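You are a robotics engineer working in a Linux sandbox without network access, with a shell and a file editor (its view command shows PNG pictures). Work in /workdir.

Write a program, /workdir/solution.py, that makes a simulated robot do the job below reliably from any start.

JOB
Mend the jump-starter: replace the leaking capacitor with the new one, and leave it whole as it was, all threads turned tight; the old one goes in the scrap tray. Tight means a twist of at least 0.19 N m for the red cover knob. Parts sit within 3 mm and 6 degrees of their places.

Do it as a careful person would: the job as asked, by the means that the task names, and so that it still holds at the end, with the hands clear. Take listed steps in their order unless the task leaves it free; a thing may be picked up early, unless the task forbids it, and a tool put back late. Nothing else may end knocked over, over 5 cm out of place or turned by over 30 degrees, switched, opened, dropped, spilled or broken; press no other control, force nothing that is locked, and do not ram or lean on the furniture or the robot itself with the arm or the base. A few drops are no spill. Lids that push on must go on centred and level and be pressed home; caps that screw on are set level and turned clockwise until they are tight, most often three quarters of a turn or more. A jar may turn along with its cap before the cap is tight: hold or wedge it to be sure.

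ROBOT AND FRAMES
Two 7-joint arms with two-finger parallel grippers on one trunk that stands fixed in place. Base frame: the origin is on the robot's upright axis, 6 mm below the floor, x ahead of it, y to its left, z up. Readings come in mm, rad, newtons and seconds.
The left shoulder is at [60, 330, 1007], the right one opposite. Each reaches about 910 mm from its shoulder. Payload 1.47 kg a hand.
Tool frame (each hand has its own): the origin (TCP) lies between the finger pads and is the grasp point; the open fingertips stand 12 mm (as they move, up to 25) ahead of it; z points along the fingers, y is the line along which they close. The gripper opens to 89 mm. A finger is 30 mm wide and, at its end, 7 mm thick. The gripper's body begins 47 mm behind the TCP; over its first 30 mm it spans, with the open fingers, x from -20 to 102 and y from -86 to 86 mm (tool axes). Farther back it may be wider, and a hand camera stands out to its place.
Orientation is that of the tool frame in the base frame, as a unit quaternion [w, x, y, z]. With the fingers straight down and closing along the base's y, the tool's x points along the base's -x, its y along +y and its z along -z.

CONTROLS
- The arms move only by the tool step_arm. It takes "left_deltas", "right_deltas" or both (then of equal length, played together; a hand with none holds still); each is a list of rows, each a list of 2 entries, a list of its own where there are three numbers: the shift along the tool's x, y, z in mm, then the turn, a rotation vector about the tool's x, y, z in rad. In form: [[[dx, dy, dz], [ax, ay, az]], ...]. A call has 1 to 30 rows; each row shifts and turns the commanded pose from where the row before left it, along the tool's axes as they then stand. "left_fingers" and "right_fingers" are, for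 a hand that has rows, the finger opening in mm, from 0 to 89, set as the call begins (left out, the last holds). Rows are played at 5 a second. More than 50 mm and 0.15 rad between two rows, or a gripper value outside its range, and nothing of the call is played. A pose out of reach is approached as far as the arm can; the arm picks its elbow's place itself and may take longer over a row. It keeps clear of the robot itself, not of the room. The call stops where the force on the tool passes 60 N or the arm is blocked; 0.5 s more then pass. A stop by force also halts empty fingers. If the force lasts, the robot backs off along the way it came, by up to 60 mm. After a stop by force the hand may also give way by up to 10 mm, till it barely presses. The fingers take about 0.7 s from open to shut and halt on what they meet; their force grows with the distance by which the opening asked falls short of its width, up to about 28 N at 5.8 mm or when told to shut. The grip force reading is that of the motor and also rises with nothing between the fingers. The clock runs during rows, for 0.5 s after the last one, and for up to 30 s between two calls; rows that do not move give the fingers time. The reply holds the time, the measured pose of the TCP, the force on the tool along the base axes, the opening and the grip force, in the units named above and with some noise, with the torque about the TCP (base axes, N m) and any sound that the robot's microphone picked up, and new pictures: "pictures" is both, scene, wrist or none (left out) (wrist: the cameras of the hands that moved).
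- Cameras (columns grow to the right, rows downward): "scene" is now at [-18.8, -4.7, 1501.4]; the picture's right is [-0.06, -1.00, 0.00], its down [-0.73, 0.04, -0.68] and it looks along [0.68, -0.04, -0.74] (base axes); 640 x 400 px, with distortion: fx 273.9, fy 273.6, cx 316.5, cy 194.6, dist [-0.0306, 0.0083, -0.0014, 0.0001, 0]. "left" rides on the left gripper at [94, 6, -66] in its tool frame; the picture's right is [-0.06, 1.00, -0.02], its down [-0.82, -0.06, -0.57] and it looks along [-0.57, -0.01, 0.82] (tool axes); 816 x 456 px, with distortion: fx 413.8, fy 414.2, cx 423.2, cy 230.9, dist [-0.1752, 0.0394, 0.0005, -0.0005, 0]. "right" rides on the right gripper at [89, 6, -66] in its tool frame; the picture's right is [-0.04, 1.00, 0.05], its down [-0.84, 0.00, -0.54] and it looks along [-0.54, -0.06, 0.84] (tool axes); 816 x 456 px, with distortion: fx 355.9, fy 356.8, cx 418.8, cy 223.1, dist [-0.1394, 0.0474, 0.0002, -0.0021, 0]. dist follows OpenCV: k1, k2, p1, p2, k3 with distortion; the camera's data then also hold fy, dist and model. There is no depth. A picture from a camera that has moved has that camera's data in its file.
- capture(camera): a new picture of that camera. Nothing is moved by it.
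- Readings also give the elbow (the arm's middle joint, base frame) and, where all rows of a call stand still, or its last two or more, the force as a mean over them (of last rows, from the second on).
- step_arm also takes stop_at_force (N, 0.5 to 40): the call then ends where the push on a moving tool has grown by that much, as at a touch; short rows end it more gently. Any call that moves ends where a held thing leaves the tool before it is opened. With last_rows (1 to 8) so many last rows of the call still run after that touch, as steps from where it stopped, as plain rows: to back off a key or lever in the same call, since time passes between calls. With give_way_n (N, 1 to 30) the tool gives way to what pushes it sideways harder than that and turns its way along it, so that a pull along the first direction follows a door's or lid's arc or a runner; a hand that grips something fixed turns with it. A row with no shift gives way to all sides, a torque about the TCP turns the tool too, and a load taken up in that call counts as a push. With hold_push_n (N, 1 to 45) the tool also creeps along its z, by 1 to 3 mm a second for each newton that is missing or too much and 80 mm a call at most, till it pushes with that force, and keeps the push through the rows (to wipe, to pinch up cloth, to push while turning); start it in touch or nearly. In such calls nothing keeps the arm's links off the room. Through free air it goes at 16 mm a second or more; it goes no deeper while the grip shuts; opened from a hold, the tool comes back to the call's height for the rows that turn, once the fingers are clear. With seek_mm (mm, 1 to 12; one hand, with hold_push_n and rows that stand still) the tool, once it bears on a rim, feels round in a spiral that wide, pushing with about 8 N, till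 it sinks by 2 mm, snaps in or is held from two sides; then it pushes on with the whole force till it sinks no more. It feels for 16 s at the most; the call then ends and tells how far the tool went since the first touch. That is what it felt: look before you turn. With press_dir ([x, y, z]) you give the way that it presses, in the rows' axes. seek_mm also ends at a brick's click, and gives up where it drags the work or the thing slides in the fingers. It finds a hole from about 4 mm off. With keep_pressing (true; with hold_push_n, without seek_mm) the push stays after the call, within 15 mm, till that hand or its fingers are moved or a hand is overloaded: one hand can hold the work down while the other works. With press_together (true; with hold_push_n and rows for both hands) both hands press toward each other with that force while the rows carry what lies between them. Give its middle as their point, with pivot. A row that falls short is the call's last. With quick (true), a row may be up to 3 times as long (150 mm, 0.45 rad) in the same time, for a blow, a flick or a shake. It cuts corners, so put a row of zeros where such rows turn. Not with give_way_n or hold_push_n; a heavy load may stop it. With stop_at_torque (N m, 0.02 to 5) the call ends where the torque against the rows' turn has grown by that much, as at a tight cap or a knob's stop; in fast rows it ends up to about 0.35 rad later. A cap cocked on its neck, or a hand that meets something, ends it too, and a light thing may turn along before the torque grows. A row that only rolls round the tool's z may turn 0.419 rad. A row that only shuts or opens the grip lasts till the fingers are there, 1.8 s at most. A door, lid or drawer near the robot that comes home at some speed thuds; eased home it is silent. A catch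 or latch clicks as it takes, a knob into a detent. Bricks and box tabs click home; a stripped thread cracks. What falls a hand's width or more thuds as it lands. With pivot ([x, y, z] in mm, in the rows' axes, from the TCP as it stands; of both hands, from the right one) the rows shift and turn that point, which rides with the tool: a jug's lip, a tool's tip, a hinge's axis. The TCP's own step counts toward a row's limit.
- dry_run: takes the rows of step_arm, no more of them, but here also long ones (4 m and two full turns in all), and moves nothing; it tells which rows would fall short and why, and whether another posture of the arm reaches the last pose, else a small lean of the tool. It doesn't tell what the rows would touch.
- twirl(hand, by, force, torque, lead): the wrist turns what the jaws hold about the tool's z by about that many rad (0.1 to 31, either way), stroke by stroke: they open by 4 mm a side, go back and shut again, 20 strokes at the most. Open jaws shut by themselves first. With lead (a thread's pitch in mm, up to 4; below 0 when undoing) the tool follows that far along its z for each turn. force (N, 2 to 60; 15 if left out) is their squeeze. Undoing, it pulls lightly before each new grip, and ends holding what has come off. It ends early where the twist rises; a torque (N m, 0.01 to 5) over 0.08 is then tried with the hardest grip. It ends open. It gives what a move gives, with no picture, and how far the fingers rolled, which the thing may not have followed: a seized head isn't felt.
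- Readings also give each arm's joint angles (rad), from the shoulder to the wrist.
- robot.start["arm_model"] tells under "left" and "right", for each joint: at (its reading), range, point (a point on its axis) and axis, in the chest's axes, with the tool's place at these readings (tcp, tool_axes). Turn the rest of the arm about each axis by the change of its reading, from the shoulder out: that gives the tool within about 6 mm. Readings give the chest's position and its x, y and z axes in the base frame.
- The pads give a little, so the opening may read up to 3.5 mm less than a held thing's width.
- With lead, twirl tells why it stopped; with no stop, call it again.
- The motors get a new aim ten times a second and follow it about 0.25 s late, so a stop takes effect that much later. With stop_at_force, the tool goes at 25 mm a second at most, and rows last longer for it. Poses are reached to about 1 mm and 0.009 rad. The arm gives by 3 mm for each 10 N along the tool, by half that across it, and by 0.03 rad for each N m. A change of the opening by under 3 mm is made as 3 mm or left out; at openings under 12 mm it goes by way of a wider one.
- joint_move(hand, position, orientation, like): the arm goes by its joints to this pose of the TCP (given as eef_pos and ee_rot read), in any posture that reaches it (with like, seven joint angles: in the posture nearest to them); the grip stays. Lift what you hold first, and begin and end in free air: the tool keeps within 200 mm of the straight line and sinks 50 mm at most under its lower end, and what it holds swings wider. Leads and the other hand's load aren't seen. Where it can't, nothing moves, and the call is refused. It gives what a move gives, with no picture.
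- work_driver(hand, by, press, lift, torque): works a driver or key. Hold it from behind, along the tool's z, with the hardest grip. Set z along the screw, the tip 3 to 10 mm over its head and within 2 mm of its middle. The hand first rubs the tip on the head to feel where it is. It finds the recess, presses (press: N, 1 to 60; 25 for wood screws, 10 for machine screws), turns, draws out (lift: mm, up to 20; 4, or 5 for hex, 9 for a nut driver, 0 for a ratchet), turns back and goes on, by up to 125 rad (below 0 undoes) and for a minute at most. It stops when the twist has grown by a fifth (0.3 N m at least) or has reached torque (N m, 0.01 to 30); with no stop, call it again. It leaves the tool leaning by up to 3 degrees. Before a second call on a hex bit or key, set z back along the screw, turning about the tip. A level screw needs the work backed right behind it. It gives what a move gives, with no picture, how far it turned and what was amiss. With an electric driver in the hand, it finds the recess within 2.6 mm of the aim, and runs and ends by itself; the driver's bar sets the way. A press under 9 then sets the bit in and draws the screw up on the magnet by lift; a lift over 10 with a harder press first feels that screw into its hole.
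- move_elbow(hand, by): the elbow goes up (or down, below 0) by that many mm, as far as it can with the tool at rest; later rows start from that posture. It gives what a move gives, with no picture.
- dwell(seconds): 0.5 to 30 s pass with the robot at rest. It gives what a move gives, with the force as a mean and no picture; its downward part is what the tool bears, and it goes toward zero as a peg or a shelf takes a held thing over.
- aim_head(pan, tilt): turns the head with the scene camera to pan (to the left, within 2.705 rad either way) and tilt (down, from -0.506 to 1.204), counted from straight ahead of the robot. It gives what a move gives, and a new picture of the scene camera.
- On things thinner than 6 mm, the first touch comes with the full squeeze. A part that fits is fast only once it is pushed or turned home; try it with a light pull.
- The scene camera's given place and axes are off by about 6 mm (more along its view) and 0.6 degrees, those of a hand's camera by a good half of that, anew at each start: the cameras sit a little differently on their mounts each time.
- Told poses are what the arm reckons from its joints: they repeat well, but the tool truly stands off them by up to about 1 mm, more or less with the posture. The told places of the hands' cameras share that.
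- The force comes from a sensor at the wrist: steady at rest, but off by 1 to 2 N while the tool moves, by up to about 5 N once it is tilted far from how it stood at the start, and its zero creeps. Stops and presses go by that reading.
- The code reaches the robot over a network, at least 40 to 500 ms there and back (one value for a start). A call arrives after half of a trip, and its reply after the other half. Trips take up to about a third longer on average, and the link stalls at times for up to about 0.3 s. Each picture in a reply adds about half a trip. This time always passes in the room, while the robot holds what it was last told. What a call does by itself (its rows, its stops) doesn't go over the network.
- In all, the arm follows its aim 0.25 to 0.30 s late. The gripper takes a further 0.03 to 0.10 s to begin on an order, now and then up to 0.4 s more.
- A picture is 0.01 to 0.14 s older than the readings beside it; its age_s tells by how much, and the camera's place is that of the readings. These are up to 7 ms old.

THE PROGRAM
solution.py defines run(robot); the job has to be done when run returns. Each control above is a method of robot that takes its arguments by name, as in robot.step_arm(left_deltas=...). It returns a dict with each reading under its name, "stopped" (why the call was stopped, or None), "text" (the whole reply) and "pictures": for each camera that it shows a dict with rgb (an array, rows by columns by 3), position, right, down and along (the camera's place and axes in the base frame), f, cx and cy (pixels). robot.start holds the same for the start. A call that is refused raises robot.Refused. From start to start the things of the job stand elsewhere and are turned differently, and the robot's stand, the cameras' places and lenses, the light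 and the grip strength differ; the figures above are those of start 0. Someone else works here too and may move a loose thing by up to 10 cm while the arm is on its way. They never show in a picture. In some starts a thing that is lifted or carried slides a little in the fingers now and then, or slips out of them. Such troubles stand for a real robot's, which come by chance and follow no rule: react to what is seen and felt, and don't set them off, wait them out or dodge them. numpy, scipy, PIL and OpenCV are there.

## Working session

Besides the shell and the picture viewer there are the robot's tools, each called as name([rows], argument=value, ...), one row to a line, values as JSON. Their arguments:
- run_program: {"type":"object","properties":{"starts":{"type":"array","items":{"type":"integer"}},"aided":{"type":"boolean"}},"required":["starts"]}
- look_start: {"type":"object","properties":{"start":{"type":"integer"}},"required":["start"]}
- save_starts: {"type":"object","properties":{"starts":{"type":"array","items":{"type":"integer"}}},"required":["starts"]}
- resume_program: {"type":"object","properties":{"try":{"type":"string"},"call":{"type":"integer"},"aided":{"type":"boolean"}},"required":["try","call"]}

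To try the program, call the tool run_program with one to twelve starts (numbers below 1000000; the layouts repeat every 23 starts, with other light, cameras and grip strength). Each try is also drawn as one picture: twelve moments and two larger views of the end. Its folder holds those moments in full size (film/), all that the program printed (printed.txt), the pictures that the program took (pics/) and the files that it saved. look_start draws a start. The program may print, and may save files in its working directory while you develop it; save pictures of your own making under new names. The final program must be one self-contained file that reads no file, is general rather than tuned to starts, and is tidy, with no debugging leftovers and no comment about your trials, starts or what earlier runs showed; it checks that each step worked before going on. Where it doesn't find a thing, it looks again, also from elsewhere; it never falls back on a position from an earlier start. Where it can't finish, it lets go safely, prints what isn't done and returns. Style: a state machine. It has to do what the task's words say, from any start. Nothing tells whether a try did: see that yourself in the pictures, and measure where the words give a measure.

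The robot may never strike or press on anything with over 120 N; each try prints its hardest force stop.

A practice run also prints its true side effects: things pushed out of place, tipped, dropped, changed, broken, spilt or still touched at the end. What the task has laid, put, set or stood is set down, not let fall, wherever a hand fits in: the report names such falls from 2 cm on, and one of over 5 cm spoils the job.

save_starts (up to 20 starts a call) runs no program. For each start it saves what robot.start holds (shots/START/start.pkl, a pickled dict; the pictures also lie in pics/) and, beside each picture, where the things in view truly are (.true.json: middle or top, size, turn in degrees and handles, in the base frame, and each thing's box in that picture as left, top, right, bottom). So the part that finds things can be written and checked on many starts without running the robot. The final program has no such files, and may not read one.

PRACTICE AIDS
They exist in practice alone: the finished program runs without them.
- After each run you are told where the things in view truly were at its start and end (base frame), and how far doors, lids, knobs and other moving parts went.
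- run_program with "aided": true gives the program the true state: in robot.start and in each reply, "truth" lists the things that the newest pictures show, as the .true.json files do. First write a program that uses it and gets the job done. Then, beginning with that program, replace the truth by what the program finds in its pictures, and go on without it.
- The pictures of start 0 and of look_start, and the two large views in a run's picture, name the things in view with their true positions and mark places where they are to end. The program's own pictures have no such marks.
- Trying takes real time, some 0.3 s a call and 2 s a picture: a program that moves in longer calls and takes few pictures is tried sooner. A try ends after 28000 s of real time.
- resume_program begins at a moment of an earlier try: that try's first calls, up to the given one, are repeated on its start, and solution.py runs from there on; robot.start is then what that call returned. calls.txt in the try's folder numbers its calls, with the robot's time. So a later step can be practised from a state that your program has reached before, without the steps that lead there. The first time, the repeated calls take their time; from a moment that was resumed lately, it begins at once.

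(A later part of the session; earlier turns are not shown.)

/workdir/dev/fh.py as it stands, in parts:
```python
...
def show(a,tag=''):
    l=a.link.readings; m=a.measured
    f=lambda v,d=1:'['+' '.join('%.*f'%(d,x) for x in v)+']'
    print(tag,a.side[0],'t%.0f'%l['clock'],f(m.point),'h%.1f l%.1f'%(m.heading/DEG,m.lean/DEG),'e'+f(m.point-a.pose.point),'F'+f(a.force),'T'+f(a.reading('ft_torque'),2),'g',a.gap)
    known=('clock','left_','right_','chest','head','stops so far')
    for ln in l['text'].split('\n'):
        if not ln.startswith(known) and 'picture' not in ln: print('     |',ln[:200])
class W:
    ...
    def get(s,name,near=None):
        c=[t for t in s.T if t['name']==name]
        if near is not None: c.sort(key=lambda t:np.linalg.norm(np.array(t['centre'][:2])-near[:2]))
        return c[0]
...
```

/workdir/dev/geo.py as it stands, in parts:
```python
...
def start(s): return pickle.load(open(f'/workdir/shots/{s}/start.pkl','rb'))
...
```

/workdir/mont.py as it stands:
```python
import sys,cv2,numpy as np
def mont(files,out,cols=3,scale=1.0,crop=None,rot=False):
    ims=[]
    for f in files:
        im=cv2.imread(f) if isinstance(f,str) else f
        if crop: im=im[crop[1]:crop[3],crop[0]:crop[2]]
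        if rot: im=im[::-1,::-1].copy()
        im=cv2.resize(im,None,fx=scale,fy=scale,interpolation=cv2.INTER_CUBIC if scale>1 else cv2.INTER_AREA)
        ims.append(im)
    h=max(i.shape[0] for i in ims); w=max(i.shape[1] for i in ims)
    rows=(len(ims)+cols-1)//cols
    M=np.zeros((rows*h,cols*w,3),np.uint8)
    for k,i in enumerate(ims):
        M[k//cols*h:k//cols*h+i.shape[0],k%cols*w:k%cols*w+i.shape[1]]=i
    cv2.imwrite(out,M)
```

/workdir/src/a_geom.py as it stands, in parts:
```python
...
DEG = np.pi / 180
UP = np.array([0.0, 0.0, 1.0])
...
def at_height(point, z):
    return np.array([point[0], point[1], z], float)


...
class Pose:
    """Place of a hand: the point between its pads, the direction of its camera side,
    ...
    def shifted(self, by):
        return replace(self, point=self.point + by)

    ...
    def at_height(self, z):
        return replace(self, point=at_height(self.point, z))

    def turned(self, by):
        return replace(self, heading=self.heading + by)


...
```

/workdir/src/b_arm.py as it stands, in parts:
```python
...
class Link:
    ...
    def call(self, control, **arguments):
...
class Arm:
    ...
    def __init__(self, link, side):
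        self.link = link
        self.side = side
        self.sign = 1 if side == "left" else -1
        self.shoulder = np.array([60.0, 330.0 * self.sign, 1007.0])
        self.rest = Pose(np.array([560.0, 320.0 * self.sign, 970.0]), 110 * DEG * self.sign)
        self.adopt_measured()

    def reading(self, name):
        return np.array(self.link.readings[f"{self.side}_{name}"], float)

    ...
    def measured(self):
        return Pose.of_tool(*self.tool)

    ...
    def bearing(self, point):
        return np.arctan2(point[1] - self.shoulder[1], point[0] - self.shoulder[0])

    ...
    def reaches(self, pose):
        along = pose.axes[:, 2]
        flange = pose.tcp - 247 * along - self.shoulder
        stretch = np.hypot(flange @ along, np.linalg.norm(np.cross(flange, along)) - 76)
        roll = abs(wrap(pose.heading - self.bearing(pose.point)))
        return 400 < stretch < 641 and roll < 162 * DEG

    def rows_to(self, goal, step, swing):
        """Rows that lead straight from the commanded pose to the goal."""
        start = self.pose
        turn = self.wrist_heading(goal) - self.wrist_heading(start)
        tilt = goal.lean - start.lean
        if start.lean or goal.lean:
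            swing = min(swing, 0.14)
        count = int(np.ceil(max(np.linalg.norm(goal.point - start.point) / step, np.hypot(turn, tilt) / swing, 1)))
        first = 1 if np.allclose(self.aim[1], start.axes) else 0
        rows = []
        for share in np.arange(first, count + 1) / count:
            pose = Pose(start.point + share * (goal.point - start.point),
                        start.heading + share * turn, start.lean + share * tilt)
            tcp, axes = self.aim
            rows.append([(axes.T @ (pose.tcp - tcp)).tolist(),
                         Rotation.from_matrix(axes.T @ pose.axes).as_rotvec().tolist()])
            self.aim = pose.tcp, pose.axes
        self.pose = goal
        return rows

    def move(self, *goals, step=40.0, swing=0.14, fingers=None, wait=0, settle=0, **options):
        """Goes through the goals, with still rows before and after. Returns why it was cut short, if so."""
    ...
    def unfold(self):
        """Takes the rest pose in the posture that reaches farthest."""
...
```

```bash
cd /workdir; cat $(ls -d runs/* | tail -1)/log.txt | cut -c1-220
```

```text
on r t119 [712.9 -27.5 853.3] h-35.4 l7.9 e[-1.1 0.5 0.0] F[0.0 -0.1 0.3] T[0.01 0.00 0.02] g 42.4
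     | right joints allow a turn about the tool's z of: [2.269, -4.014]
shut r t120 [713.3 -27.7 853.7] h-35.5 l7.9 e[-0.7 0.3 0.4] F[1.2 0.6 0.3] T[0.14 -0.02 0.00] g 27.6
     | right joints allow a turn about the tool's z of: [2.269, -4.014]
turn r t124 [713.8 -29.0 853.9] h84.5 l7.7 e[-0.2 -1.0 0.3] F[3.7 -3.0 1.2] T[-0.06 0.13 -0.02] g 27.6
     | right joints allow a turn about the tool's z of: [4.363, -1.745]
open r t126 [713.8 -29.0 854.0] h84.8 l7.6 e[-0.2 -1.0 0.4] F[0.3 -0.5 0.4] T[0.05 0.04 0.02] g 41.6
     | right joints allow a turn about the tool's z of: [4.363, -1.745]
back r t130 [713.9 -28.3 853.3] h-35.4 l7.9 e[-0.1 -0.3 -0.3] F[0.2 -0.4 0.6] T[0.06 0.06 0.01] g 41.6
     | right joints allow a turn about the tool's z of: [2.269, -4.014]
shut r t132 [713.5 -28.0 853.1] h-35.3 l7.8 e[-0.5 0.0 -0.5] F[0.6 0.6 0.5] T[0.05 -0.01 0.03] g 27.6
     | right joints allow a turn about the tool's z of: [2.269, -4.014]
turn r t135 [713.3 -28.8 853.6] h84.8 l7.9 e[-0.7 -0.8 -0.3] F[3.8 -1.9 0.2] T[-0.06 0.13 -0.02] g 27.6
     | right joints allow a turn about the tool's z of: [4.363, -1.745]
open r t137 [712.8 -27.6 853.4] h84.2 l8.0 e[-1.2 0.4 -0.5] F[0.0 -0.4 0.7] T[0.05 0.01 0.00] g 41.6
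     | right joints allow a turn about the tool's z of: [4.363, -1.745]
back r t140 [712.6 -28.0 852.8] h-35.5 l8.0 e[-1.4 -0.0 -1.1] F[0.2 -0.3 0.6] T[0.04 0.04 0.01] g 41.6
     | right joints allow a turn about the tool's z of: [2.269, -4.014]
shut r t142 [712.6 -27.5 853.0] h-35.4 l8.0 e[-1.4 0.5 -0.9] F[0.8 0.4 0.4] T[0.08 0.01 0.01] g 27.6
     | right joints allow a turn about the tool's z of: [2.269, -4.014]
turn r t145 [713.5 -29.4 853.7] h84.7 l7.6 e[-0.5 -1.4 -0.6] F[1.8 -3.2 0.7] T[-0.13 0.03 -0.02] g 27.6
     | right joints allow a turn about the tool's z of: [4.363, -1.745]
open r t147 [712.6 -27.6 853.7] h84.7 l7.8 e[-1.4 0.4 -0.6] F[0.7 -0.4 0.7] T[0.04 0.11 0.02] g 41.6
     | right joints allow a turn about the tool's z of: [4.363, -1.745]
back r t150 [713.0 -28.6 853.9] h-35.5 l7.9 e[-1.0 -0.6 -0.4] F[-0.5 0.0 0.8] T[-0.01 -0.06 0.03] g 41.6
     | right joints allow a turn about the tool's z of: [2.269, -4.014]
turn r t155 [713.5 -29.2 854.2] h84.8 l7.7 e[-0.5 -1.2 -0.4] F[1.9 -2.4 2.6] T[0.01 -0.16 0.00] g 27.6
     | right joints allow a turn about the tool's z of: [4.363, -1.745]
back r t159 [712.2 -28.8 853.5] h-35.3 l8.1 e[-1.8 -0.8 -1.1] F[-0.1 -0.4 0.5] T[0.06 -0.01 0.02] g 41.6
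     | right joints allow a turn about the tool's z of: [2.269, -4.014]
turn r t164 [712.9 -29.5 853.3] h84.7 l7.7 e[-1.1 -1.5 -1.7] F[3.6 -2.4 0.8] T[0.01 0.08 -0.02] g 27.6
     | right joints allow a turn about the tool's z of: [4.363, -1.745]
back r t169 [711.7 -29.4 852.7] h-35.3 l7.9 e[-2.3 -1.4 -2.2] F[0.2 -0.8 -0.1] T[0.10 0.03 0.04] g 41.6
     | right joints allow a turn about the tool's z of: [2.269, -4.014]
turn r t173 [712.6 -29.6 854.0] h84.6 l7.8 e[-1.4 -1.6 -1.3] F[4.3 -1.0 2.1] T[0.02 0.05 -0.03] g 27.6
     | right joints allow a turn about the tool's z of: [4.363, -1.745]
back r t179 [711.1 -28.7 853.4] h-35.5 l8.0 e[-2.9 -0.7 -1.9] F[0.1 -0.7 0.2] T[0.10 0.01 0.01] g 41.6
     | right joints allow a turn about the tool's z of: [2.269, -4.014]
clock: 178.7
left_eef_pos: [559.7, 321.2, 981.4]
left_ee_rot: [0.003, 0.575, 0.818, 0.0]
left_wrist_force: [-0.1, 0.4, -0.2]
left_ft_torque: [-0.07, -0.01, -0.01]
left_finger_gap: 42.1
left_finger_force: 0.0
left_joint angles: [1.276, 0.803, -1.669, 1.838, 0.81, 1.454, 1.361]
left_elbow: [170.0, 147.0, 1214.1]
right_eef_pos: [709.7, -27.6, 865.8]
right_ee_rot: [0.024, 0.95, -0.304, 0.066]
right_wrist_force: [0.1, -0.7, 0.2]
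right_ft_torque: [0.1, 0.01, 0.01]
right_finger_gap: 41.6
right_finger_force: 0.1
right_joint angles: [0.841, 1.192, -1.002, 0.794, 0.799, 1.382, 0.829]
right_elbow: [280.9, -148.9, 1089.1]
right joints allow a turn about the tool's z of: [2.269, -4.014]
chest position: [-0.1, 0.2, 1007.1]
chest axes: [[1.0, 0.0, 0.0], [0.0, 1.0, 0.0], [0.0, 0.0, 1.0]]
head pan, tilt: [0.019, 0.812]
free turn r t182 [711.1 -28.2 853.3] h84.5 l7.7 e[-2.9 -0.2 -2.0] F[0.5 -0.3 0.3] T[0.05 0.07 0.01] g 41.6
     | right joints allow a turn about the tool's z of: [4.363, -1.745]
back r t186 [711.4 -28.6 853.3] h-35.5 l8.0 e[-2.6 -0.6 -2.0] F[0.5 -0.5 0.5] T[0.07 0.09 0.00] g 41.6
     | right joints allow a turn about the tool's z of: [2.269, -4.014]
free turn r t190 [711.3 -28.1 853.8] h84.8 l7.9 e[-2.7 -0.1 -1.5] F[0.3 -0.5 0.7] T[0.06 0.06 0.00] g 41.6
     | right joints allow a turn about the tool's z of: [4.363, -1.745]
back r t194 [710.6 -28.0 853.7] h-35.4 l7.9 e[-3.4 -0.0 -1.6] F[0.2 -0.1 0.5] T[0.02 0.05 0.01] g 41.6
     | right joints allow a turn about the tool's z of: [2.269, -4.014]
free turn r t198 [710.2 -28.0 853.2] h84.6 l8.0 e[-3.8 0.0 -2.1] F[0.6 -0.3 0.7] T[0.03 0.09 0.01] g 41.6
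     | right joints allow a turn about the tool's z of: [4.363, -1.745]
back r t201 [710.5 -29.2 853.3] h-35.5 l8.0 e[-3.5 -1.2 -2.0] F[0.0 0.0 1.0] T[0.02 0.01 0.02] g 41.6
     | right joints allow a turn about the tool's z of: [2.269, -4.014]
   T [('capacito', [691.0, 232.0, 781.0], -123.0, 0), ('black co', [707.0, 44.0, 814.0], -85.0, 0), ('red cove', [637.0, 184.0, 756.0], -138.0, 0), ('red cove', [713.0, -28.0, 846.0], -81.0, 0), ('jump-sta', [706.0, 44.0
```

```bash
cd /workdir && python3 - <<'EOF'
s=open('src/b_arm.py').read()
old=s[s.index("        first = 1 if np.allclose"):s.index("        self.pose = goal\n")]
new='''        first = 1 if np.allclose(self.aim[1], start.axes, atol=0.002) else 0
        rows = []
        for share in np.arange(first, count + 1) / count:
            pose = Pose(start.point + share * (goal.point - start.point),
                        start.heading + share * turn, start.lean + share * tilt)
            tcp, axes = self.aim
            shift = np.round(axes.T @ (pose.tcp - tcp), 1)    # the robot takes no finer steps
            spin = np.round(Rotation.from_matrix(axes.T @ pose.axes).as_rotvec(), 3)
            if abs(spin[2]) > 0.145:
                spin[:2] = 0
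            rows.append([shift.tolist(), spin.tolist()])
            self.aim = tcp + axes @ shift, axes @ Rotation.from_rotvec(spin).as_matrix()
'''
s=s.replace(old,new)
s=s.replace("Pose(np.array([560.0, 320.0 * self.sign, 970.0]), 110 * DEG * self.sign)","Pose(np.array([620.0, 320.0 * self.sign, 960.0]), 0.0, 30 * DEG)")
open('src/b_arm.py','w').write(s)
EOF
cat > dev/f3.py <<'EOF'
import json
def run(robot):
    sys.stdout=open('log.txt','w',buffering=1)
    w=W(robot); TT={}
    def cap(a):
        o=w.link.call('capture',camera=a.side)
        for t in o['truth']:
            if 'centre' in t: TT[(t['name'],tuple(t['centre']))]=t
        print(a.side,a.reading('joint angles'),a.reading('elbow'),a.measured.point-a.pose.point)
    for a in w.arms: a.unfold(); cap(a)
    for a in w.arms:
        a.move(a.rest.shifted([0,-200*a.sign,0]),settle=1); show(a); cap(a)
    w.T=list(TT.values()); cv=w.get('black cover'); c=at_height(cv['centre'],cv['foot_top_z'][1])
    for a in w.arms[::-1]:
        o=w.L if a is w.R else w.R
        o.move(o.rest)
        b=a.bearing(c); u=np.array([np.cos(b),np.sin(b),0])
        a.move(Pose(c+UP*75-u*50,b,35*DEG),settle=1); show(a); cap(a)
        p=Pose(c+UP*85,b)
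        while not a.reaches(p): p=p.shifted(-5*u)
        a.move(p)
        for h in (-120,0,120):
            a.move(p.turned(h*DEG*a.sign),swing=0.41,settle=1); show(a); cap(a)
    json.dump(list(TT.values()),open('truth.json','w'))
    for a in w.arms: a.move(Pose(np.array([480,420.*a.sign,1000]),0))
    w.link.call('aim_head',pan=1.5,tilt=-0.3)
EOF
sed -i "s/if not ln.startswith(known) and/if not ln.startswith(known) and 'joints allow' not in ln and/" dev/fh.py
cat src/a_geom.py src/b_arm.py dev/fh.py dev/f3.py > solution.py; cat runs/013_start3/pics/192_left.json
```

```text
{"position": [680.1, 182.9, 963.4], "right": [0.9938, -0.111, -0.0096], "down": [-0.0931, -0.8741, 0.4767], "along": [-0.0613, -0.4729, -0.8791], "f": 460.3, "cx": 399.3, "cy": 232.0, "fy": 460.7, "dist": [-0.1739, 0.0467, -0.0001, -0.0004, 0], "model": "radial", "age_s": 0.048}
```

run_program(starts=[46,47,49,51,53,56,57,58,59,61,66,68], aided=true)

```text
start 46: the program ran to its end; ended at 47 s after 31 calls; force stops 0; side effects: none; picture: runs/015_start46/film.png
truly, at the start (base frame, mm): capacitor middle [600.0, 201.0, 776.0], turned 130.0 degrees; black cover middle [708.0, 67.0, 807.0], turned -99.0 degrees; red cover knob middle [719.0, 134.0, 836.0], turned -99.0 degrees; red cover knob middle [698.0, -1.0, 836.0], turned -99.0 degrees; jump scrap top [695.0, -126.0, 750.0], turned -77.0 degrees; scrap tray middle [695.0, -126.0, 760.0], turned -77.0 degrees; boxed cell middle [641.0, -345.0, 766.0], turned -117.0 degrees; card pack middle [729.0, -243.0, 757.0], turned -54.0 degrees; jump-starter case middle [707.0, 67.0, 792.0], turned -99.0 degrees
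truly, at the end (base frame, mm): black cover middle [708.0, 67.0, 807.0], turned -99.0 degrees; red cover knob middle [719.0, 134.0, 836.0], turned -99.0 degrees; red cover knob middle [698.0, -1.0, 836.0], turned -99.0 degrees; jump scrap top [695.0, -126.0, 750.0], turned -77.0 degrees; boxed cell middle [641.0, -345.0, 766.0], turned -117.0 degrees; label feeder middle [789.0, -417.0, 784.0], turned -85.0 degrees; card pack middle [729.0, -243.0, 757.0], turned -54.0 degrees; scrap tray middle [695.0, -126.0, 760.0], turned -77.0 degrees
truly, parts that move: shipping box left wall turns from 90 (shut) to 0 (open) degrees: 2 at the start, 2 to 2 on the way, 2 at the end; shipping box left top flap turns from 90 (shut) to 0 (open) degrees: 0 at the start, 0 to 0 on the way, 0 at the end; shipping box left bottom flap turns from 90 (shut) to 0 (open) degrees: 0 at the start, 0 to 0 on the way, 0 at the end; shipping box front bottom flap turns from 90 (shut) to 0 (open) degrees: 0 at the start, 0 to 0 on the way, 0 at the end

start 47: the program ran to its end; ended at 50 s after 31 calls; force stops 0; side effects: none; picture: runs/015_start47/film.png
truly, at the start (base frame, mm): capacitor middle [804.0, 196.0, 770.0], turned 20.0 degrees; black cover middle [703.0, 151.0, 801.0], turned -76.0 degrees; red cover knob middle [687.0, 216.0, 829.0], turned -76.0 degrees; red cover knob middle [720.0, 86.0, 829.0], turned -76.0 degrees; jump scrap top [689.0, -44.0, 744.0], turned -73.0 degrees; boxed cell middle [605.0, -167.0, 758.0], turned -76.0 degrees; scrap tray middle [689.0, -44.0, 755.0], turned -73.0 degrees; card pack middle [739.0, -158.0, 753.0], turned -132.0 degrees; shipping label middle [733.0, -331.0, 816.0], turned -85.0 degrees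; jump-starter case middle [702.0, 151.0, 786.0], turned -76.0 degrees; label feeder middle [766.0, -328.0, 778.0], turned -85.0 degrees
truly, at the end (base frame, mm): capacitor middle [804.0, 196.0, 770.0], turned 20.0 degrees; black cover middle [703.0, 151.0, 801.0], turned -76.0 degrees; red cover knob middle [687.0, 216.0, 829.0], turned -76.0 degrees; red cover knob middle [720.0, 86.0, 829.0], turned -76.0 degrees; jump scrap top [689.0, -44.0, 744.0], turned -73.0 degrees; shipping box back bottom flap middle [612.0, -612.0, 752.0], turned to 0.0 degrees (shut 90.0, open 0.0); boxed cell middle [605.0, -167.0, 758.0], turned -76.0 degrees; label feeder middle [766.0, -328.0, 778.0], turned -85.0 degrees; shipping box back wall middle [676.0, -669.0, 752.0], turned to 178.0 degrees (shut 90.0, open 0.0); jump-starter case middle [702.0, 151.0, 786.0], turned -76.0 degrees; card pack middle [739.0, -158.0, 753.0], turned -132.0 degrees
truly, parts that move: shipping box left bottom flap turns from 90 (shut) to 0 (open) degrees: 0 at the start, 0 to 0 on the way, 0 at the end; shipping box front bottom flap turns from 90 (shut) to 0 (open) degrees: 0 at the start, 0 to 0 on the way, 0 at the end; shipping box left wall turns from 90 (shut) to 0 (open) degrees: 2 at the start, 2 to 2 on the way, 2 at the end; shipping box back bottom flap turns from 90 (shut) to 0 (open) degrees: 0 at the start, 0 to 0 on the way, 0 at the end; shipping box right bottom flap turns from 90 (shut) to 0 (open) degrees: -0 at the start, -0 to -0 on the way, -0 at the end; shipping box back wall turns from 90 (shut) to 0 (open) degrees: 178 at the start, 178 to 178 on the way, 178 at the end

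start 49: the program ran to its end; ended at 49 s after 31 calls; force stops 0; side effects: none; picture: runs/015_start49/film.png
truly, at the start (base frame, mm): capacitor middle [772.0, 219.0, 766.0], turned -94.0 degrees; black cover middle [672.0, 149.0, 797.0], turned -98.0 degrees; red cover knob middle [682.0, 216.0, 825.0], turned -98.0 degrees; red cover knob middle [663.0, 82.0, 825.0], turned -98.0 degrees; jump scrap top [664.0, -12.0, 740.0], turned -97.0 degrees; jump-starter case middle [671.0, 149.0, 782.0], turned -98.0 degrees; boxed cell middle [629.0, -161.0, 755.0], turned -114.0 degrees
truly, at the end (base frame, mm): capacitor middle [772.0, 219.0, 766.0], turned -94.0 degrees; black cover middle [672.0, 149.0, 797.0], turned -98.0 degrees; red cover knob middle [682.0, 216.0, 825.0], turned -98.0 degrees; red cover knob middle [663.0, 82.0, 825.0], turned -98.0 degrees; shipping box back bottom flap middle [581.0, -586.0, 747.0], turned to 0.0 degrees (shut 90.0, open 0.0); shipping box front bottom flap middle [693.0, -486.0, 738.0], turned to -0.0 degrees (shut 90.0, open 0.0); shipping box back wall middle [639.0, -650.0, 747.0], turned to 178.0 degrees (shut 90.0, open 0.0); boxed cell middle [629.0, -161.0, 755.0], turned -114.0 degrees; card pack middle [715.0, -199.0, 747.0], turned -92.0 degrees; jump-starter case middle [671.0, 149.0, 782.0], turned -98.0 degrees
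truly, parts that move: shipping box left bottom flap turns from 90 (shut) to 0 (open) degrees: 0 at the start, 0 to 0 on the way, 0 at the end; shipping box front bottom flap turns from 90 (shut) to 0 (open) degrees: -0 at the start, -0 to -0 on the way, -0 at the end; shipping box left wall turns from 90 (shut) to 0 (open) degrees: 2 at the start, 2 to 2 on the way, 2 at the end; shipping box back bottom flap turns from 90 (shut) to 0 (open) degrees: 0 at the start, 0 to 0 on the way, 0 at the end; shipping box right bottom flap turns from 90 (shut) to 0 (open) degrees: -0 at the start, -0 to -0 on the way, -0 at the end; shipping box back wall turns from 90 (shut) to 0 (open) degrees: 178 at the start, 178 to 178 on the way, 178 at the end

start 51: the program ran to its end; ended at 50 s after 31 calls; force stops 0; side effects: none; picture: runs/015_start51/film.png
truly, at the start (base frame, mm): capacitor middle [806.0, 148.0, 767.0], turned 135.0 degrees; black cover middle [696.0, 73.0, 797.0], turned -79.0 degrees; red cover knob middle [683.0, 138.0, 825.0], turned -79.0 degrees; red cover knob middle [710.0, 7.0, 825.0], turned -79.0 degrees; jump scrap top [687.0, -146.0, 741.0], turned -72.0 degrees; scrap tray middle [687.0, -146.0, 752.0], turned -72.0 degrees; boxed cell middle [621.0, -362.0, 756.0], turned -65.0 degrees; jump-starter case middle [695.0, 72.0, 782.0], turned -79.0 degrees; card pack middle [743.0, -277.0, 749.0], turned -31.0 degrees
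truly, at the end (base frame, mm): capacitor middle [806.0, 148.0, 767.0], turned 135.0 degrees; black cover middle [696.0, 73.0, 797.0], turned -79.0 degrees; red cover knob middle [683.0, 138.0, 825.0], turned -79.0 degrees; red cover knob middle [710.0, 7.0, 825.0], turned -79.0 degrees; jump scrap top [687.0, -146.0, 741.0], turned -72.0 degrees; boxed cell middle [621.0, -362.0, 756.0], turned -65.0 degrees; card pack middle [743.0, -277.0, 749.0], turned -31.0 degrees; scrap tray middle [687.0, -146.0, 752.0], turned -72.0 degrees; shipping box back bottom flap middle [586.0, -751.0, 748.0], turned to 0.0 degrees (shut 90.0, open 0.0)
truly, parts that move: shipping box left bottom flap turns from 90 (shut) to 0 (open) degrees: 0 at the start, 0 to 0 on the way, 0 at the end; shipping box front bottom flap turns from 90 (shut) to 0 (open) degrees: 0 at the start, 0 to 0 on the way, 0 at the end; shipping box back bottom flap turns from 90 (shut) to 0 (open) degrees: 0 at the start, 0 to 0 on the way, 0 at the end

start 53: the program ran to its end; ended at 51 s after 31 calls; force stops 0; side effects: none; picture: runs/015_start53/film.png
truly, at the start (base frame, mm): capacitor middle [664.0, 132.0, 765.0], turned -129.0 degrees; black cover middle [668.0, -33.0, 799.0], turned -87.0 degrees; red cover knob middle [664.0, 43.0, 831.0], turned -87.0 degrees; red cover knob middle [672.0, -109.0, 831.0], turned -87.0 degrees; jump scrap top [641.0, -224.0, 735.0], turned -104.0 degrees; scrap tray middle [641.0, -224.0, 746.0], turned -104.0 degrees; boxed cell middle [564.0, -391.0, 775.0], turned -20.0 degrees; jump-starter case middle [667.0, -33.0, 782.0], turned -87.0 degrees; card pack middle [703.0, -373.0, 743.0], turned -148.0 degrees
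truly, at the end (base frame, mm): black cover middle [668.0, -33.0, 799.0], turned -87.0 degrees; red cover knob middle [664.0, 43.0, 831.0], turned -87.0 degrees; red cover knob middle [672.0, -109.0, 831.0], turned -87.0 degrees; jump scrap top [641.0, -224.0, 735.0], turned -104.0 degrees; boxed cell middle [564.0, -391.0, 775.0], turned -20.0 degrees; card pack middle [703.0, -373.0, 743.0], turned -148.0 degrees; label feeder middle [709.0, -532.0, 769.0], turned -89.0 degrees; scrap tray middle [641.0, -224.0, 746.0], turned -104.0 degrees
truly, parts that move: shipping box left bottom flap turns from 90 (shut) to 0 (open) degrees: 0 at the start, 0 to 0 on the way, 0 at the end; shipping box front bottom flap turns from 90 (shut) to 0 (open) degrees: 0 at the start, 0 to 0 on the way, 0 at the end

start 56: the program ran to its end; ended at 55 s after 31 calls; force stops 0; side effects: none; picture: runs/015_start56/film.png
truly, at the start (base frame, mm): capacitor middle [548.0, 247.0, 780.0], turned 80.0 degrees; black cover middle [655.0, 210.0, 813.0], turned -90.0 degrees; red cover knob middle [654.0, 283.0, 844.0], turned -90.0 degrees; red cover knob middle [655.0, 138.0, 844.0], turned -90.0 degrees; jump scrap top [658.0, 29.0, 752.0], turned -93.0 degrees; scrap tray middle [658.0, 29.0, 762.0], turned -93.0 degrees; boxed cell middle [614.0, -202.0, 766.0], turned -107.0 degrees; card pack middle [699.0, -130.0, 760.0], turned -43.0 degrees; jump-starter case middle [654.0, 210.0, 797.0], turned -90.0 degrees
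truly, at the end (base frame, mm): capacitor middle [548.0, 247.0, 780.0], turned 80.0 degrees; black cover middle [655.0, 210.0, 813.0], turned -90.0 degrees; red cover knob middle [654.0, 283.0, 844.0], turned -90.0 degrees; red cover knob middle [655.0, 138.0, 844.0], turned -90.0 degrees; shipping box left bottom flap middle [616.0, -464.0, 756.0], turned to 0.0 degrees (shut 90.0, open 0.0); shipping box front bottom flap middle [605.0, -493.0, 750.0], turned to 0.0 degrees (shut 90.0, open 0.0); shipping box back bottom flap middle [569.0, -638.0, 759.0], turned to 0.0 degrees (shut 90.0, open 0.0); boxed cell middle [614.0, -202.0, 766.0], turned -107.0 degrees; jump-starter case middle [654.0, 210.0, 797.0], turned -90.0 degrees; card pack middle [699.0, -130.0, 760.0], turned -43.0 degrees
truly, parts that move: shipping box left bottom flap turns from 90 (shut) to 0 (open) degrees: 0 at the start, 0 to 0 on the way, 0 at the end; shipping box front bottom flap turns from 90 (shut) to 0 (open) degrees: 0 at the start, 0 to 0 on the way, 0 at the end; shipping box left wall turns from 90 (shut) to 0 (open) degrees: 2 at the start, 2 to 2 on the way, 2 at the end; shipping box left top flap turns from 90 (shut) to 0 (open) degrees: 0 at the start, 0 to 0 on the way, 0 at the end; shipping box front top flap turns from 90 (shut) to 0 (open) degrees: 0 at the start, 0 to 0 on the way, 0 at the end; shipping box back bottom flap turns from 90 (shut) to 0 (open) degrees: 0 at the start, 0 to 0 on the way, 0 at the end; shipping box right bottom flap turns from 90 (shut) to 0 (open) degrees: -0 at the start, -0 to -0 on the way, -0 at the end; shipping box back wall turns from 90 (shut) to 0 (open) degrees: 178 at the start, 178 to 178 on the way, 178 at the end

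start 57: the program ran to its end; ended at 44 s after 31 calls; force stops 0; side effects: none; picture: runs/015_start57/film.png
truly, at the start (base frame, mm): capacitor middle [806.0, 21.0, 770.0], turned 151.0 degrees; black cover middle [684.0, -5.0, 805.0], turned -97.0 degrees; red cover knob middle [693.0, 72.0, 837.0], turned -97.0 degrees; red cover knob middle [675.0, -81.0, 837.0], turned -97.0 degrees; jump scrap top [665.0, -179.0, 739.0], turned -94.0 degrees; boxed cell middle [598.0, -325.0, 755.0], turned -109.0 degrees; scrap tray middle [665.0, -179.0, 750.0], turned -94.0 degrees; card pack middle [676.0, -324.0, 748.0], turned -111.0 degrees
truly, at the end (base frame, mm): capacitor middle [806.0, 21.0, 770.0], turned 151.0 degrees; black cover middle [684.0, -5.0, 805.0], turned -97.0 degrees; red cover knob middle [693.0, 72.0, 837.0], turned -97.0 degrees; red cover knob middle [675.0, -81.0, 837.0], turned -97.0 degrees; boxed cell middle [598.0, -325.0, 755.0], turned -109.0 degrees; card pack middle [676.0, -324.0, 748.0], turned -111.0 degrees; scrap tray middle [665.0, -179.0, 750.0], turned -94.0 degrees; shipping box left bottom flap middle [619.0, -719.0, 744.0], turned to 0.0 degrees (shut 90.0, open 0.0)
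truly, parts that move: shipping box left wall turns from 90 (shut) to 0 (open) degrees: 2 at the start, 2 to 2 on the way, 2 at the end; shipping box left bottom flap turns from 90 (shut) to 0 (open) degrees: 0 at the start, 0 to 0 on the way, 0 at the end

start 58: the program ran to its end; ended at 53 s after 31 calls; force stops 0; side effects: none; picture: runs/015_start58/film.png
truly, at the start (base frame, mm): capacitor middle [607.0, 189.0, 779.0], turned 55.0 degrees; black cover middle [718.0, 79.0, 810.0], turned -93.0 degrees; red cover knob middle [722.0, 148.0, 839.0], turned -93.0 degrees; red cover knob middle [714.0, 11.0, 839.0], turned -93.0 degrees; jump scrap top [696.0, -101.0, 752.0], turned -93.0 degrees; boxed cell middle [623.0, -249.0, 768.0], turned -44.0 degrees; scrap tray middle [696.0, -101.0, 763.0], turned -93.0 degrees; card pack middle [737.0, -235.0, 760.0], turned -107.0 degrees
truly, at the end (base frame, mm): black cover middle [718.0, 79.0, 810.0], turned -93.0 degrees; red cover knob middle [722.0, 148.0, 839.0], turned -93.0 degrees; red cover knob middle [714.0, 11.0, 839.0], turned -93.0 degrees; jump scrap top [696.0, -101.0, 752.0], turned -93.0 degrees; boxed cell middle [623.0, -249.0, 768.0], turned -44.0 degrees; label feeder middle [773.0, -397.0, 786.0], turned -84.0 degrees; card pack middle [737.0, -235.0, 760.0], turned -107.0 degrees
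truly, parts that move: shipping box left wall turns from 90 (shut) to 0 (open) degrees: 2 at the start, 2 to 2 on the way, 2 at the end; shipping box left bottom flap turns from 90 (shut) to 0 (open) degrees: 0 at the start, 0 to 0 on the way, 0 at the end; shipping box left top flap turns from 90 (shut) to 0 (open) degrees: 0 at the start, 0 to 0 on the way, 0 at the end; shipping box front bottom flap turns from 90 (shut) to 0 (open) degrees: 0 at the start, 0 to 0 on the way, 0 at the end

start 59: the program ran to its end; ended at 49 s after 31 calls; force stops 0; side effects: none; picture: runs/015_start59/film.png
truly, at the start (base frame, mm): capacitor middle [716.0, 144.0, 768.0], turned 145.0 degrees; black cover middle [697.0, -42.0, 800.0], turned -92.0 degrees; red cover knob middle [700.0, 28.0, 830.0], turned -92.0 degrees; red cover knob middle [694.0, -113.0, 830.0], turned -92.0 degrees; jump scrap top [650.0, -211.0, 741.0], turned -95.0 degrees; scrap tray middle [650.0, -211.0, 751.0], turned -95.0 degrees; boxed cell middle [554.0, -399.0, 755.0], turned -117.0 degrees; jump-starter case middle [696.0, -42.0, 785.0], turned -92.0 degrees
truly, at the end (base frame, mm): black cover middle [697.0, -42.0, 800.0], turned -92.0 degrees; red cover knob middle [700.0, 28.0, 830.0], turned -92.0 degrees; red cover knob middle [694.0, -113.0, 830.0], turned -92.0 degrees; jump scrap top [650.0, -211.0, 741.0], turned -95.0 degrees; boxed cell middle [554.0, -399.0, 755.0], turned -117.0 degrees; shipping label middle [641.0, -523.0, 812.0], turned -95.0 degrees; label feeder middle [674.0, -526.0, 774.0], turned -95.0 degrees; card pack middle [684.0, -392.0, 749.0], turned -133.0 degrees; shipping box left bottom flap middle [530.0, -663.0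, 745.0], turned to 0.0 degrees (shut 90.0, open 0.0); scrap tray middle [650.0, -211.0, 751.0], turned -95.0 degrees; shipping box front bottom flap middle [508.0, -685.0, 739.0], turned to 0.0 degrees (shut 90.0, open 0.0); shipping box left wall middle [595.0, -713.0, 745.0], turned to 2.0 degrees (shut 90.0, open 0.0); shipping box middle [577.0, -737.0, 739.0], turned -127.0 degrees
truly, parts that move: shipping box left bottom flap turns from 90 (shut) to 0 (open) degrees: 0 at the start, 0 to 0 on the way, 0 at the end; shipping box front bottom flap turns from 90 (shut) to 0 (open) degrees: 0 at the start, 0 to 0 on the way, 0 at the end; shipping box left wall turns from 90 (shut) to 0 (open) degrees: 2 at the start, 2 to 2 on the way, 2 at the end

start 61: the program ran to its end; ended at 44 s after 31 calls; force stops 0; side effects: none; picture: runs/015_start61/film.png
truly, at the start (base frame, mm): capacitor middle [709.0, 239.0, 762.0], turned 38.0 degrees; black cover middle [662.0, 63.0, 793.0], turned -100.0 degrees; red cover knob middle [674.0, 129.0, 821.0], turned -100.0 degrees; red cover knob middle [650.0, -4.0, 821.0], turned -100.0 degrees; jump scrap top [641.0, -124.0, 736.0], turned -67.0 degrees; boxed cell middle [574.0, -337.0, 753.0], turned -119.0 degrees; scrap tray middle [641.0, -124.0, 747.0], turned -67.0 degrees; card pack middle [683.0, -251.0, 744.0], turned -73.0 degrees; jump-starter case middle [661.0, 63.0, 778.0], turned -100.0 degrees; shipping label middle [688.0, -446.0, 807.0], turned -86.0 degrees
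truly, at the end (base frame, mm): black cover middle [662.0, 63.0, 793.0], turned -100.0 degrees; red cover knob middle [674.0, 129.0, 821.0], turned -100.0 degrees; red cover knob middle [650.0, -4.0, 821.0], turned -100.0 degrees; jump scrap top [641.0, -124.0, 736.0], turned -67.0 degrees; boxed cell middle [574.0, -337.0, 753.0], turned -119.0 degrees; label feeder middle [721.0, -444.0, 769.0], turned -86.0 degrees; card pack middle [683.0, -251.0, 744.0], turned -73.0 degrees; shipping box left bottom flap middle [684.0, -599.0, 740.0], turned to 0.0 degrees (shut 90.0, open 0.0); shipping box front bottom flap middle [666.0, -623.0, 734.0], turned to 0.0 degrees (shut 90.0, open 0.0); scrap tray middle [641.0, -124.0, 747.0], turned -67.0 degrees; shipping box back bottom flap middle [591.0, -753.0, 743.0], turned to 0.0 degrees (shut 90.0, open 0.0)
truly, parts that move: shipping box left bottom flap turns from 90 (shut) to 0 (open) degrees: 0 at the start, 0 to 0 on the way, 0 at the end; shipping box front bottom flap turns from 90 (shut) to 0 (open) degrees: 0 at the start, 0 to 0 on the way, 0 at the end; shipping box left wall turns from 90 (shut) to 0 (open) degrees: 2 at the start, 2 to 2 on the way, 2 at the end; shipping box back bottom flap turns from 90 (shut) to 0 (open) degrees: 0 at the start, 0 to 0 on the way, 0 at the end

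start 66: the program ran to its end; ended at 50 s after 31 calls; force stops 0; side effects: none; picture: runs/015_start66/film.png
truly, at the start (base frame, mm): capacitor middle [553.0, 125.0, 775.0], turned 20.0 degrees; black cover middle [693.0, 158.0, 811.0], turned -90.0 degrees; red cover knob middle [693.0, 236.0, 843.0], turned -90.0 degrees; red cover knob middle [692.0, 81.0, 843.0], turned -90.0 degrees; jump scrap top [667.0, -47.0, 745.0], turned -87.0 degrees; boxed cell middle [583.0, -204.0, 759.0], turned -103.0 degrees; scrap tray middle [667.0, -47.0, 755.0], turned -87.0 degrees; card pack middle [669.0, -195.0, 753.0], turned -99.0 degrees
truly, at the end (base frame, mm): capacitor middle [553.0, 125.0, 775.0], turned 20.0 degrees; black cover middle [693.0, 158.0, 811.0], turned -90.0 degrees; red cover knob middle [693.0, 236.0, 843.0], turned -90.0 degrees; red cover knob middle [692.0, 81.0, 843.0], turned -90.0 degrees; jump scrap top [667.0, -47.0, 745.0], turned -87.0 degrees; boxed cell middle [583.0, -204.0, 759.0], turned -103.0 degrees; label feeder middle [735.0, -361.0, 778.0], turned -87.0 degrees; shipping box front bottom flap middle [669.0, -603.0, 743.0], turned to 0.0 degrees (shut 90.0, open 0.0); card pack middle [669.0, -195.0, 753.0], turned -99.0 degrees; jump-starter case middle [692.0, 158.0, 793.0], turned -90.0 degrees
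truly, parts that move: shipping box left bottom flap turns from 90 (shut) to 0 (open) degrees: 0 at the start, 0 to 0 on the way, 0 at the end; shipping box left wall turns from 90 (shut) to 0 (open) degrees: 2 at the start, 2 to 2 on the way, 2 at the end; shipping box front bottom flap turns from 90 (shut) to 0 (open) degrees: 0 at the start, 0 to 0 on the way, 0 at the end; shipping box left top flap turns from 90 (shut) to 0 (open) degrees: 0 at the start, 0 to 0 on the way, 0 at the end

start 68: the program ran to its end; ended at 45 s after 31 calls; force stops 0; side effects: none; picture: runs/015_start68/film.png
truly, at the start (base frame, mm): capacitor middle [687.0, 97.0, 783.0], turned 125.0 degrees; black cover middle [661.0, -42.0, 818.0], turned -89.0 degrees; red cover knob middle [659.0, 34.0, 850.0], turned -89.0 degrees; red cover knob middle [663.0, -118.0, 850.0], turned -89.0 degrees; jump scrap top [631.0, -257.0, 753.0], turned -103.0 degrees; boxed cell middle [522.0, -430.0, 767.0], turned -84.0 degrees; jump-starter case middle [660.0, -42.0, 801.0], turned -89.0 degrees; scrap tray middle [631.0, -257.0, 763.0], turned -103.0 degrees; card pack middle [665.0, -386.0, 761.0], turned -73.0 degrees
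truly, at the end (base frame, mm): capacitor middle [687.0, 97.0, 783.0], turned 125.0 degrees; black cover middle [661.0, -42.0, 818.0], turned -89.0 degrees; red cover knob middle [659.0, 34.0, 850.0], turned -89.0 degrees; red cover knob middle [663.0, -118.0, 850.0], turned -89.0 degrees; jump scrap top [631.0, -257.0, 753.0], turned -103.0 degrees; boxed cell middle [522.0, -430.0, 767.0], turned -84.0 degrees; shipping label middle [618.0, -544.0, 825.0], turned -95.0 degrees; label feeder middle [651.0, -547.0, 787.0], turned -95.0 degrees; card pack middle [665.0, -386.0, 761.0], turned -73.0 degrees; scrap tray middle [631.0, -257.0, 763.0], turned -103.0 degrees; shipping box left bottom flap middle [559.0, -752.0, 758.0], turned to 0.0 degrees (shut 90.0, open 0.0)
truly, parts that move: shipping box left bottom flap turns from 90 (shut) to 0 (open) degrees: 0 at the start, 0 to 0 on the way, 0 at the end; shipping box left wall turns from 90 (shut) to 0 (open) degrees: 2 at the start, 2 to 2 on the way, 2 at the end
```

```bash
cd /workdir; grep -v "^ [lr] " runs/015_start58/log.txt | cut -c1-150; grep -h "|" runs/015*/log.txt | sort | uniq -c; ls runs/015_start58/pics/*.png | xargs -n1 basename | tr '\n' ' '; python3 -c "
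from mont import mont
import glob
fs=[sorted(glob.glob(d+'/pics/*_left.png'))[2] for d in sorted(glob.glob('runs/015*'))]
mont(fs,'/tmp/m.png',cols=3,scale=0.62)
"
```

```text
left [ 0.16 -0.01 -0.14  2.26 -0.03  0.36  0.04] [ 109.   329.9 1301.2] [0. 0. 0.]
right [ 0.33 -0.01 -0.31  2.26 -0.03  0.37  0.04] [ 109.  -329.9 1300.9] [0. 0. 0.]
left [ 0.37  0.12  0.03  2.06 -0.43  0.5   0.73] [ 142.2  296.2 1291. ] [-0.53 -1.2   0.59]
right [ 0.53  0.13 -0.13  2.06 -0.39  0.5   0.7 ] [ 140.9 -291.1 1291.1] [0.23 0.56 0.46]
right [ 0.41  0.56  0.16  1.69 -0.22  0.29  0.15] [ 239.8 -242.9 1228. ] [ 0.76  0.42 -0.72]
right [ 0.37  0.97  0.47  0.75 -0.39  1.49 -1.96] [ 301. -211. 1135.] [ 0.86  0.25 -0.1 ]
right [ 0.49  0.92  0.16  0.78 -0.13  1.45  0.05] [ 289.9 -198.1 1143.1] [0.96 0.31 0.7 ]
right [ 0.62  0.92 -0.15  0.78  0.12  1.44  2.05] [ 280.2 -181.8 1143. ] [ 0.94  0.69 -0.1 ]
left [ 0.32  0.34  0.05  2.02 -0.07  0.17  0.05] [ 198.9  282.  1266.1] [-0.89 -0.76  0.15]
left [ 0.21  0.93  0.37  0.79 -0.3   1.45 -1.99] [ 315.   256.  1142.2] [-0.49 -0.52 -0.2 ]
left [ 0.34  0.92  0.05  0.78 -0.04  1.45  0.02] [ 308.   238.  1143.9] [-0.63 -0.21 -0.7 ]
left [ 0.47  0.93 -0.26  0.79  0.2   1.45  2.02] [ 300.9  220.9 1143. ] [-0.52 -0.31 -0.5 ]
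000_left.png 000_right.png 000_scene.png 002_left.png 005_right.png 007_left.png 010_right.png 013_right.png 017_right.png 019_right.png 022_right.png 026_left.png 030_left.png 032_left.png 035_left.png 039_scene.png 
```

View /tmp/m.png

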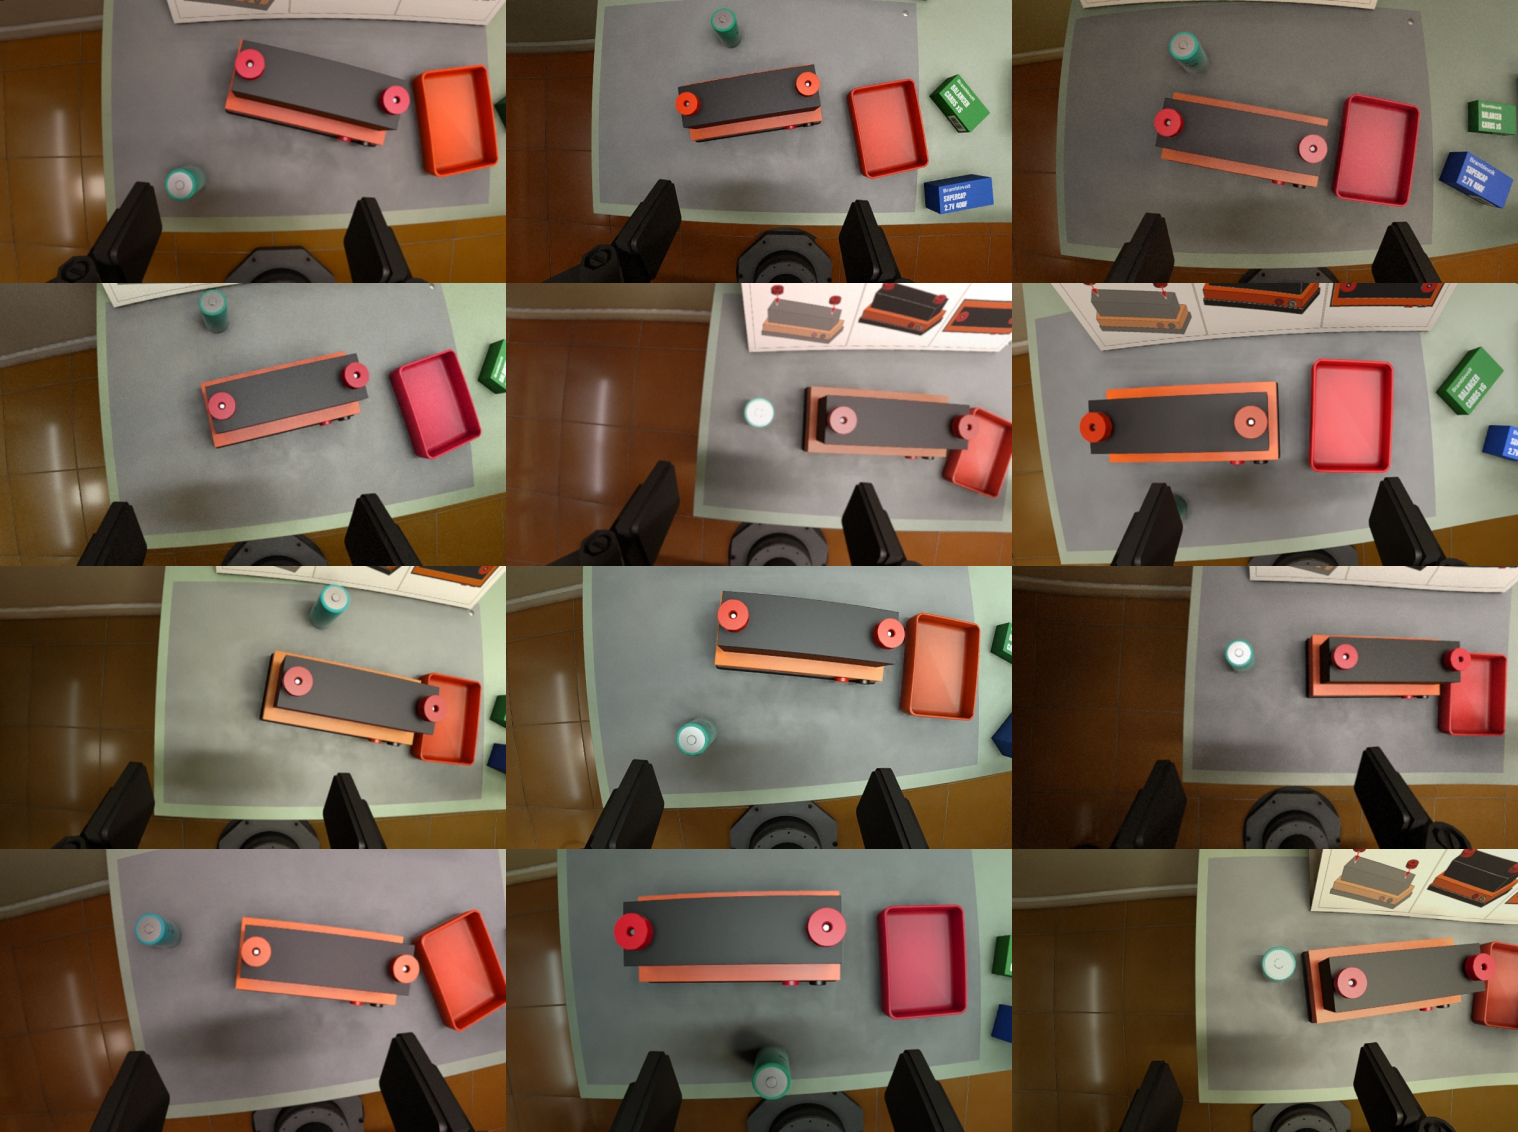

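```bash
cd /workdir && python3 -c "
from mont import mont
import glob
fs=[]
for s in (66,53):
    f=[x for x in sorted(glob.glob(f'runs/015_start{s}/pics/*.png'))[3:-1]]
    fs+=[f[i] for i in ([0,1,4,5,7,9] if s==66 else [0,3,8,9,10,11])]
mont(fs,'/tmp/m.png',cols=3,scale=0.62)
"
```

```text
(no output)
```

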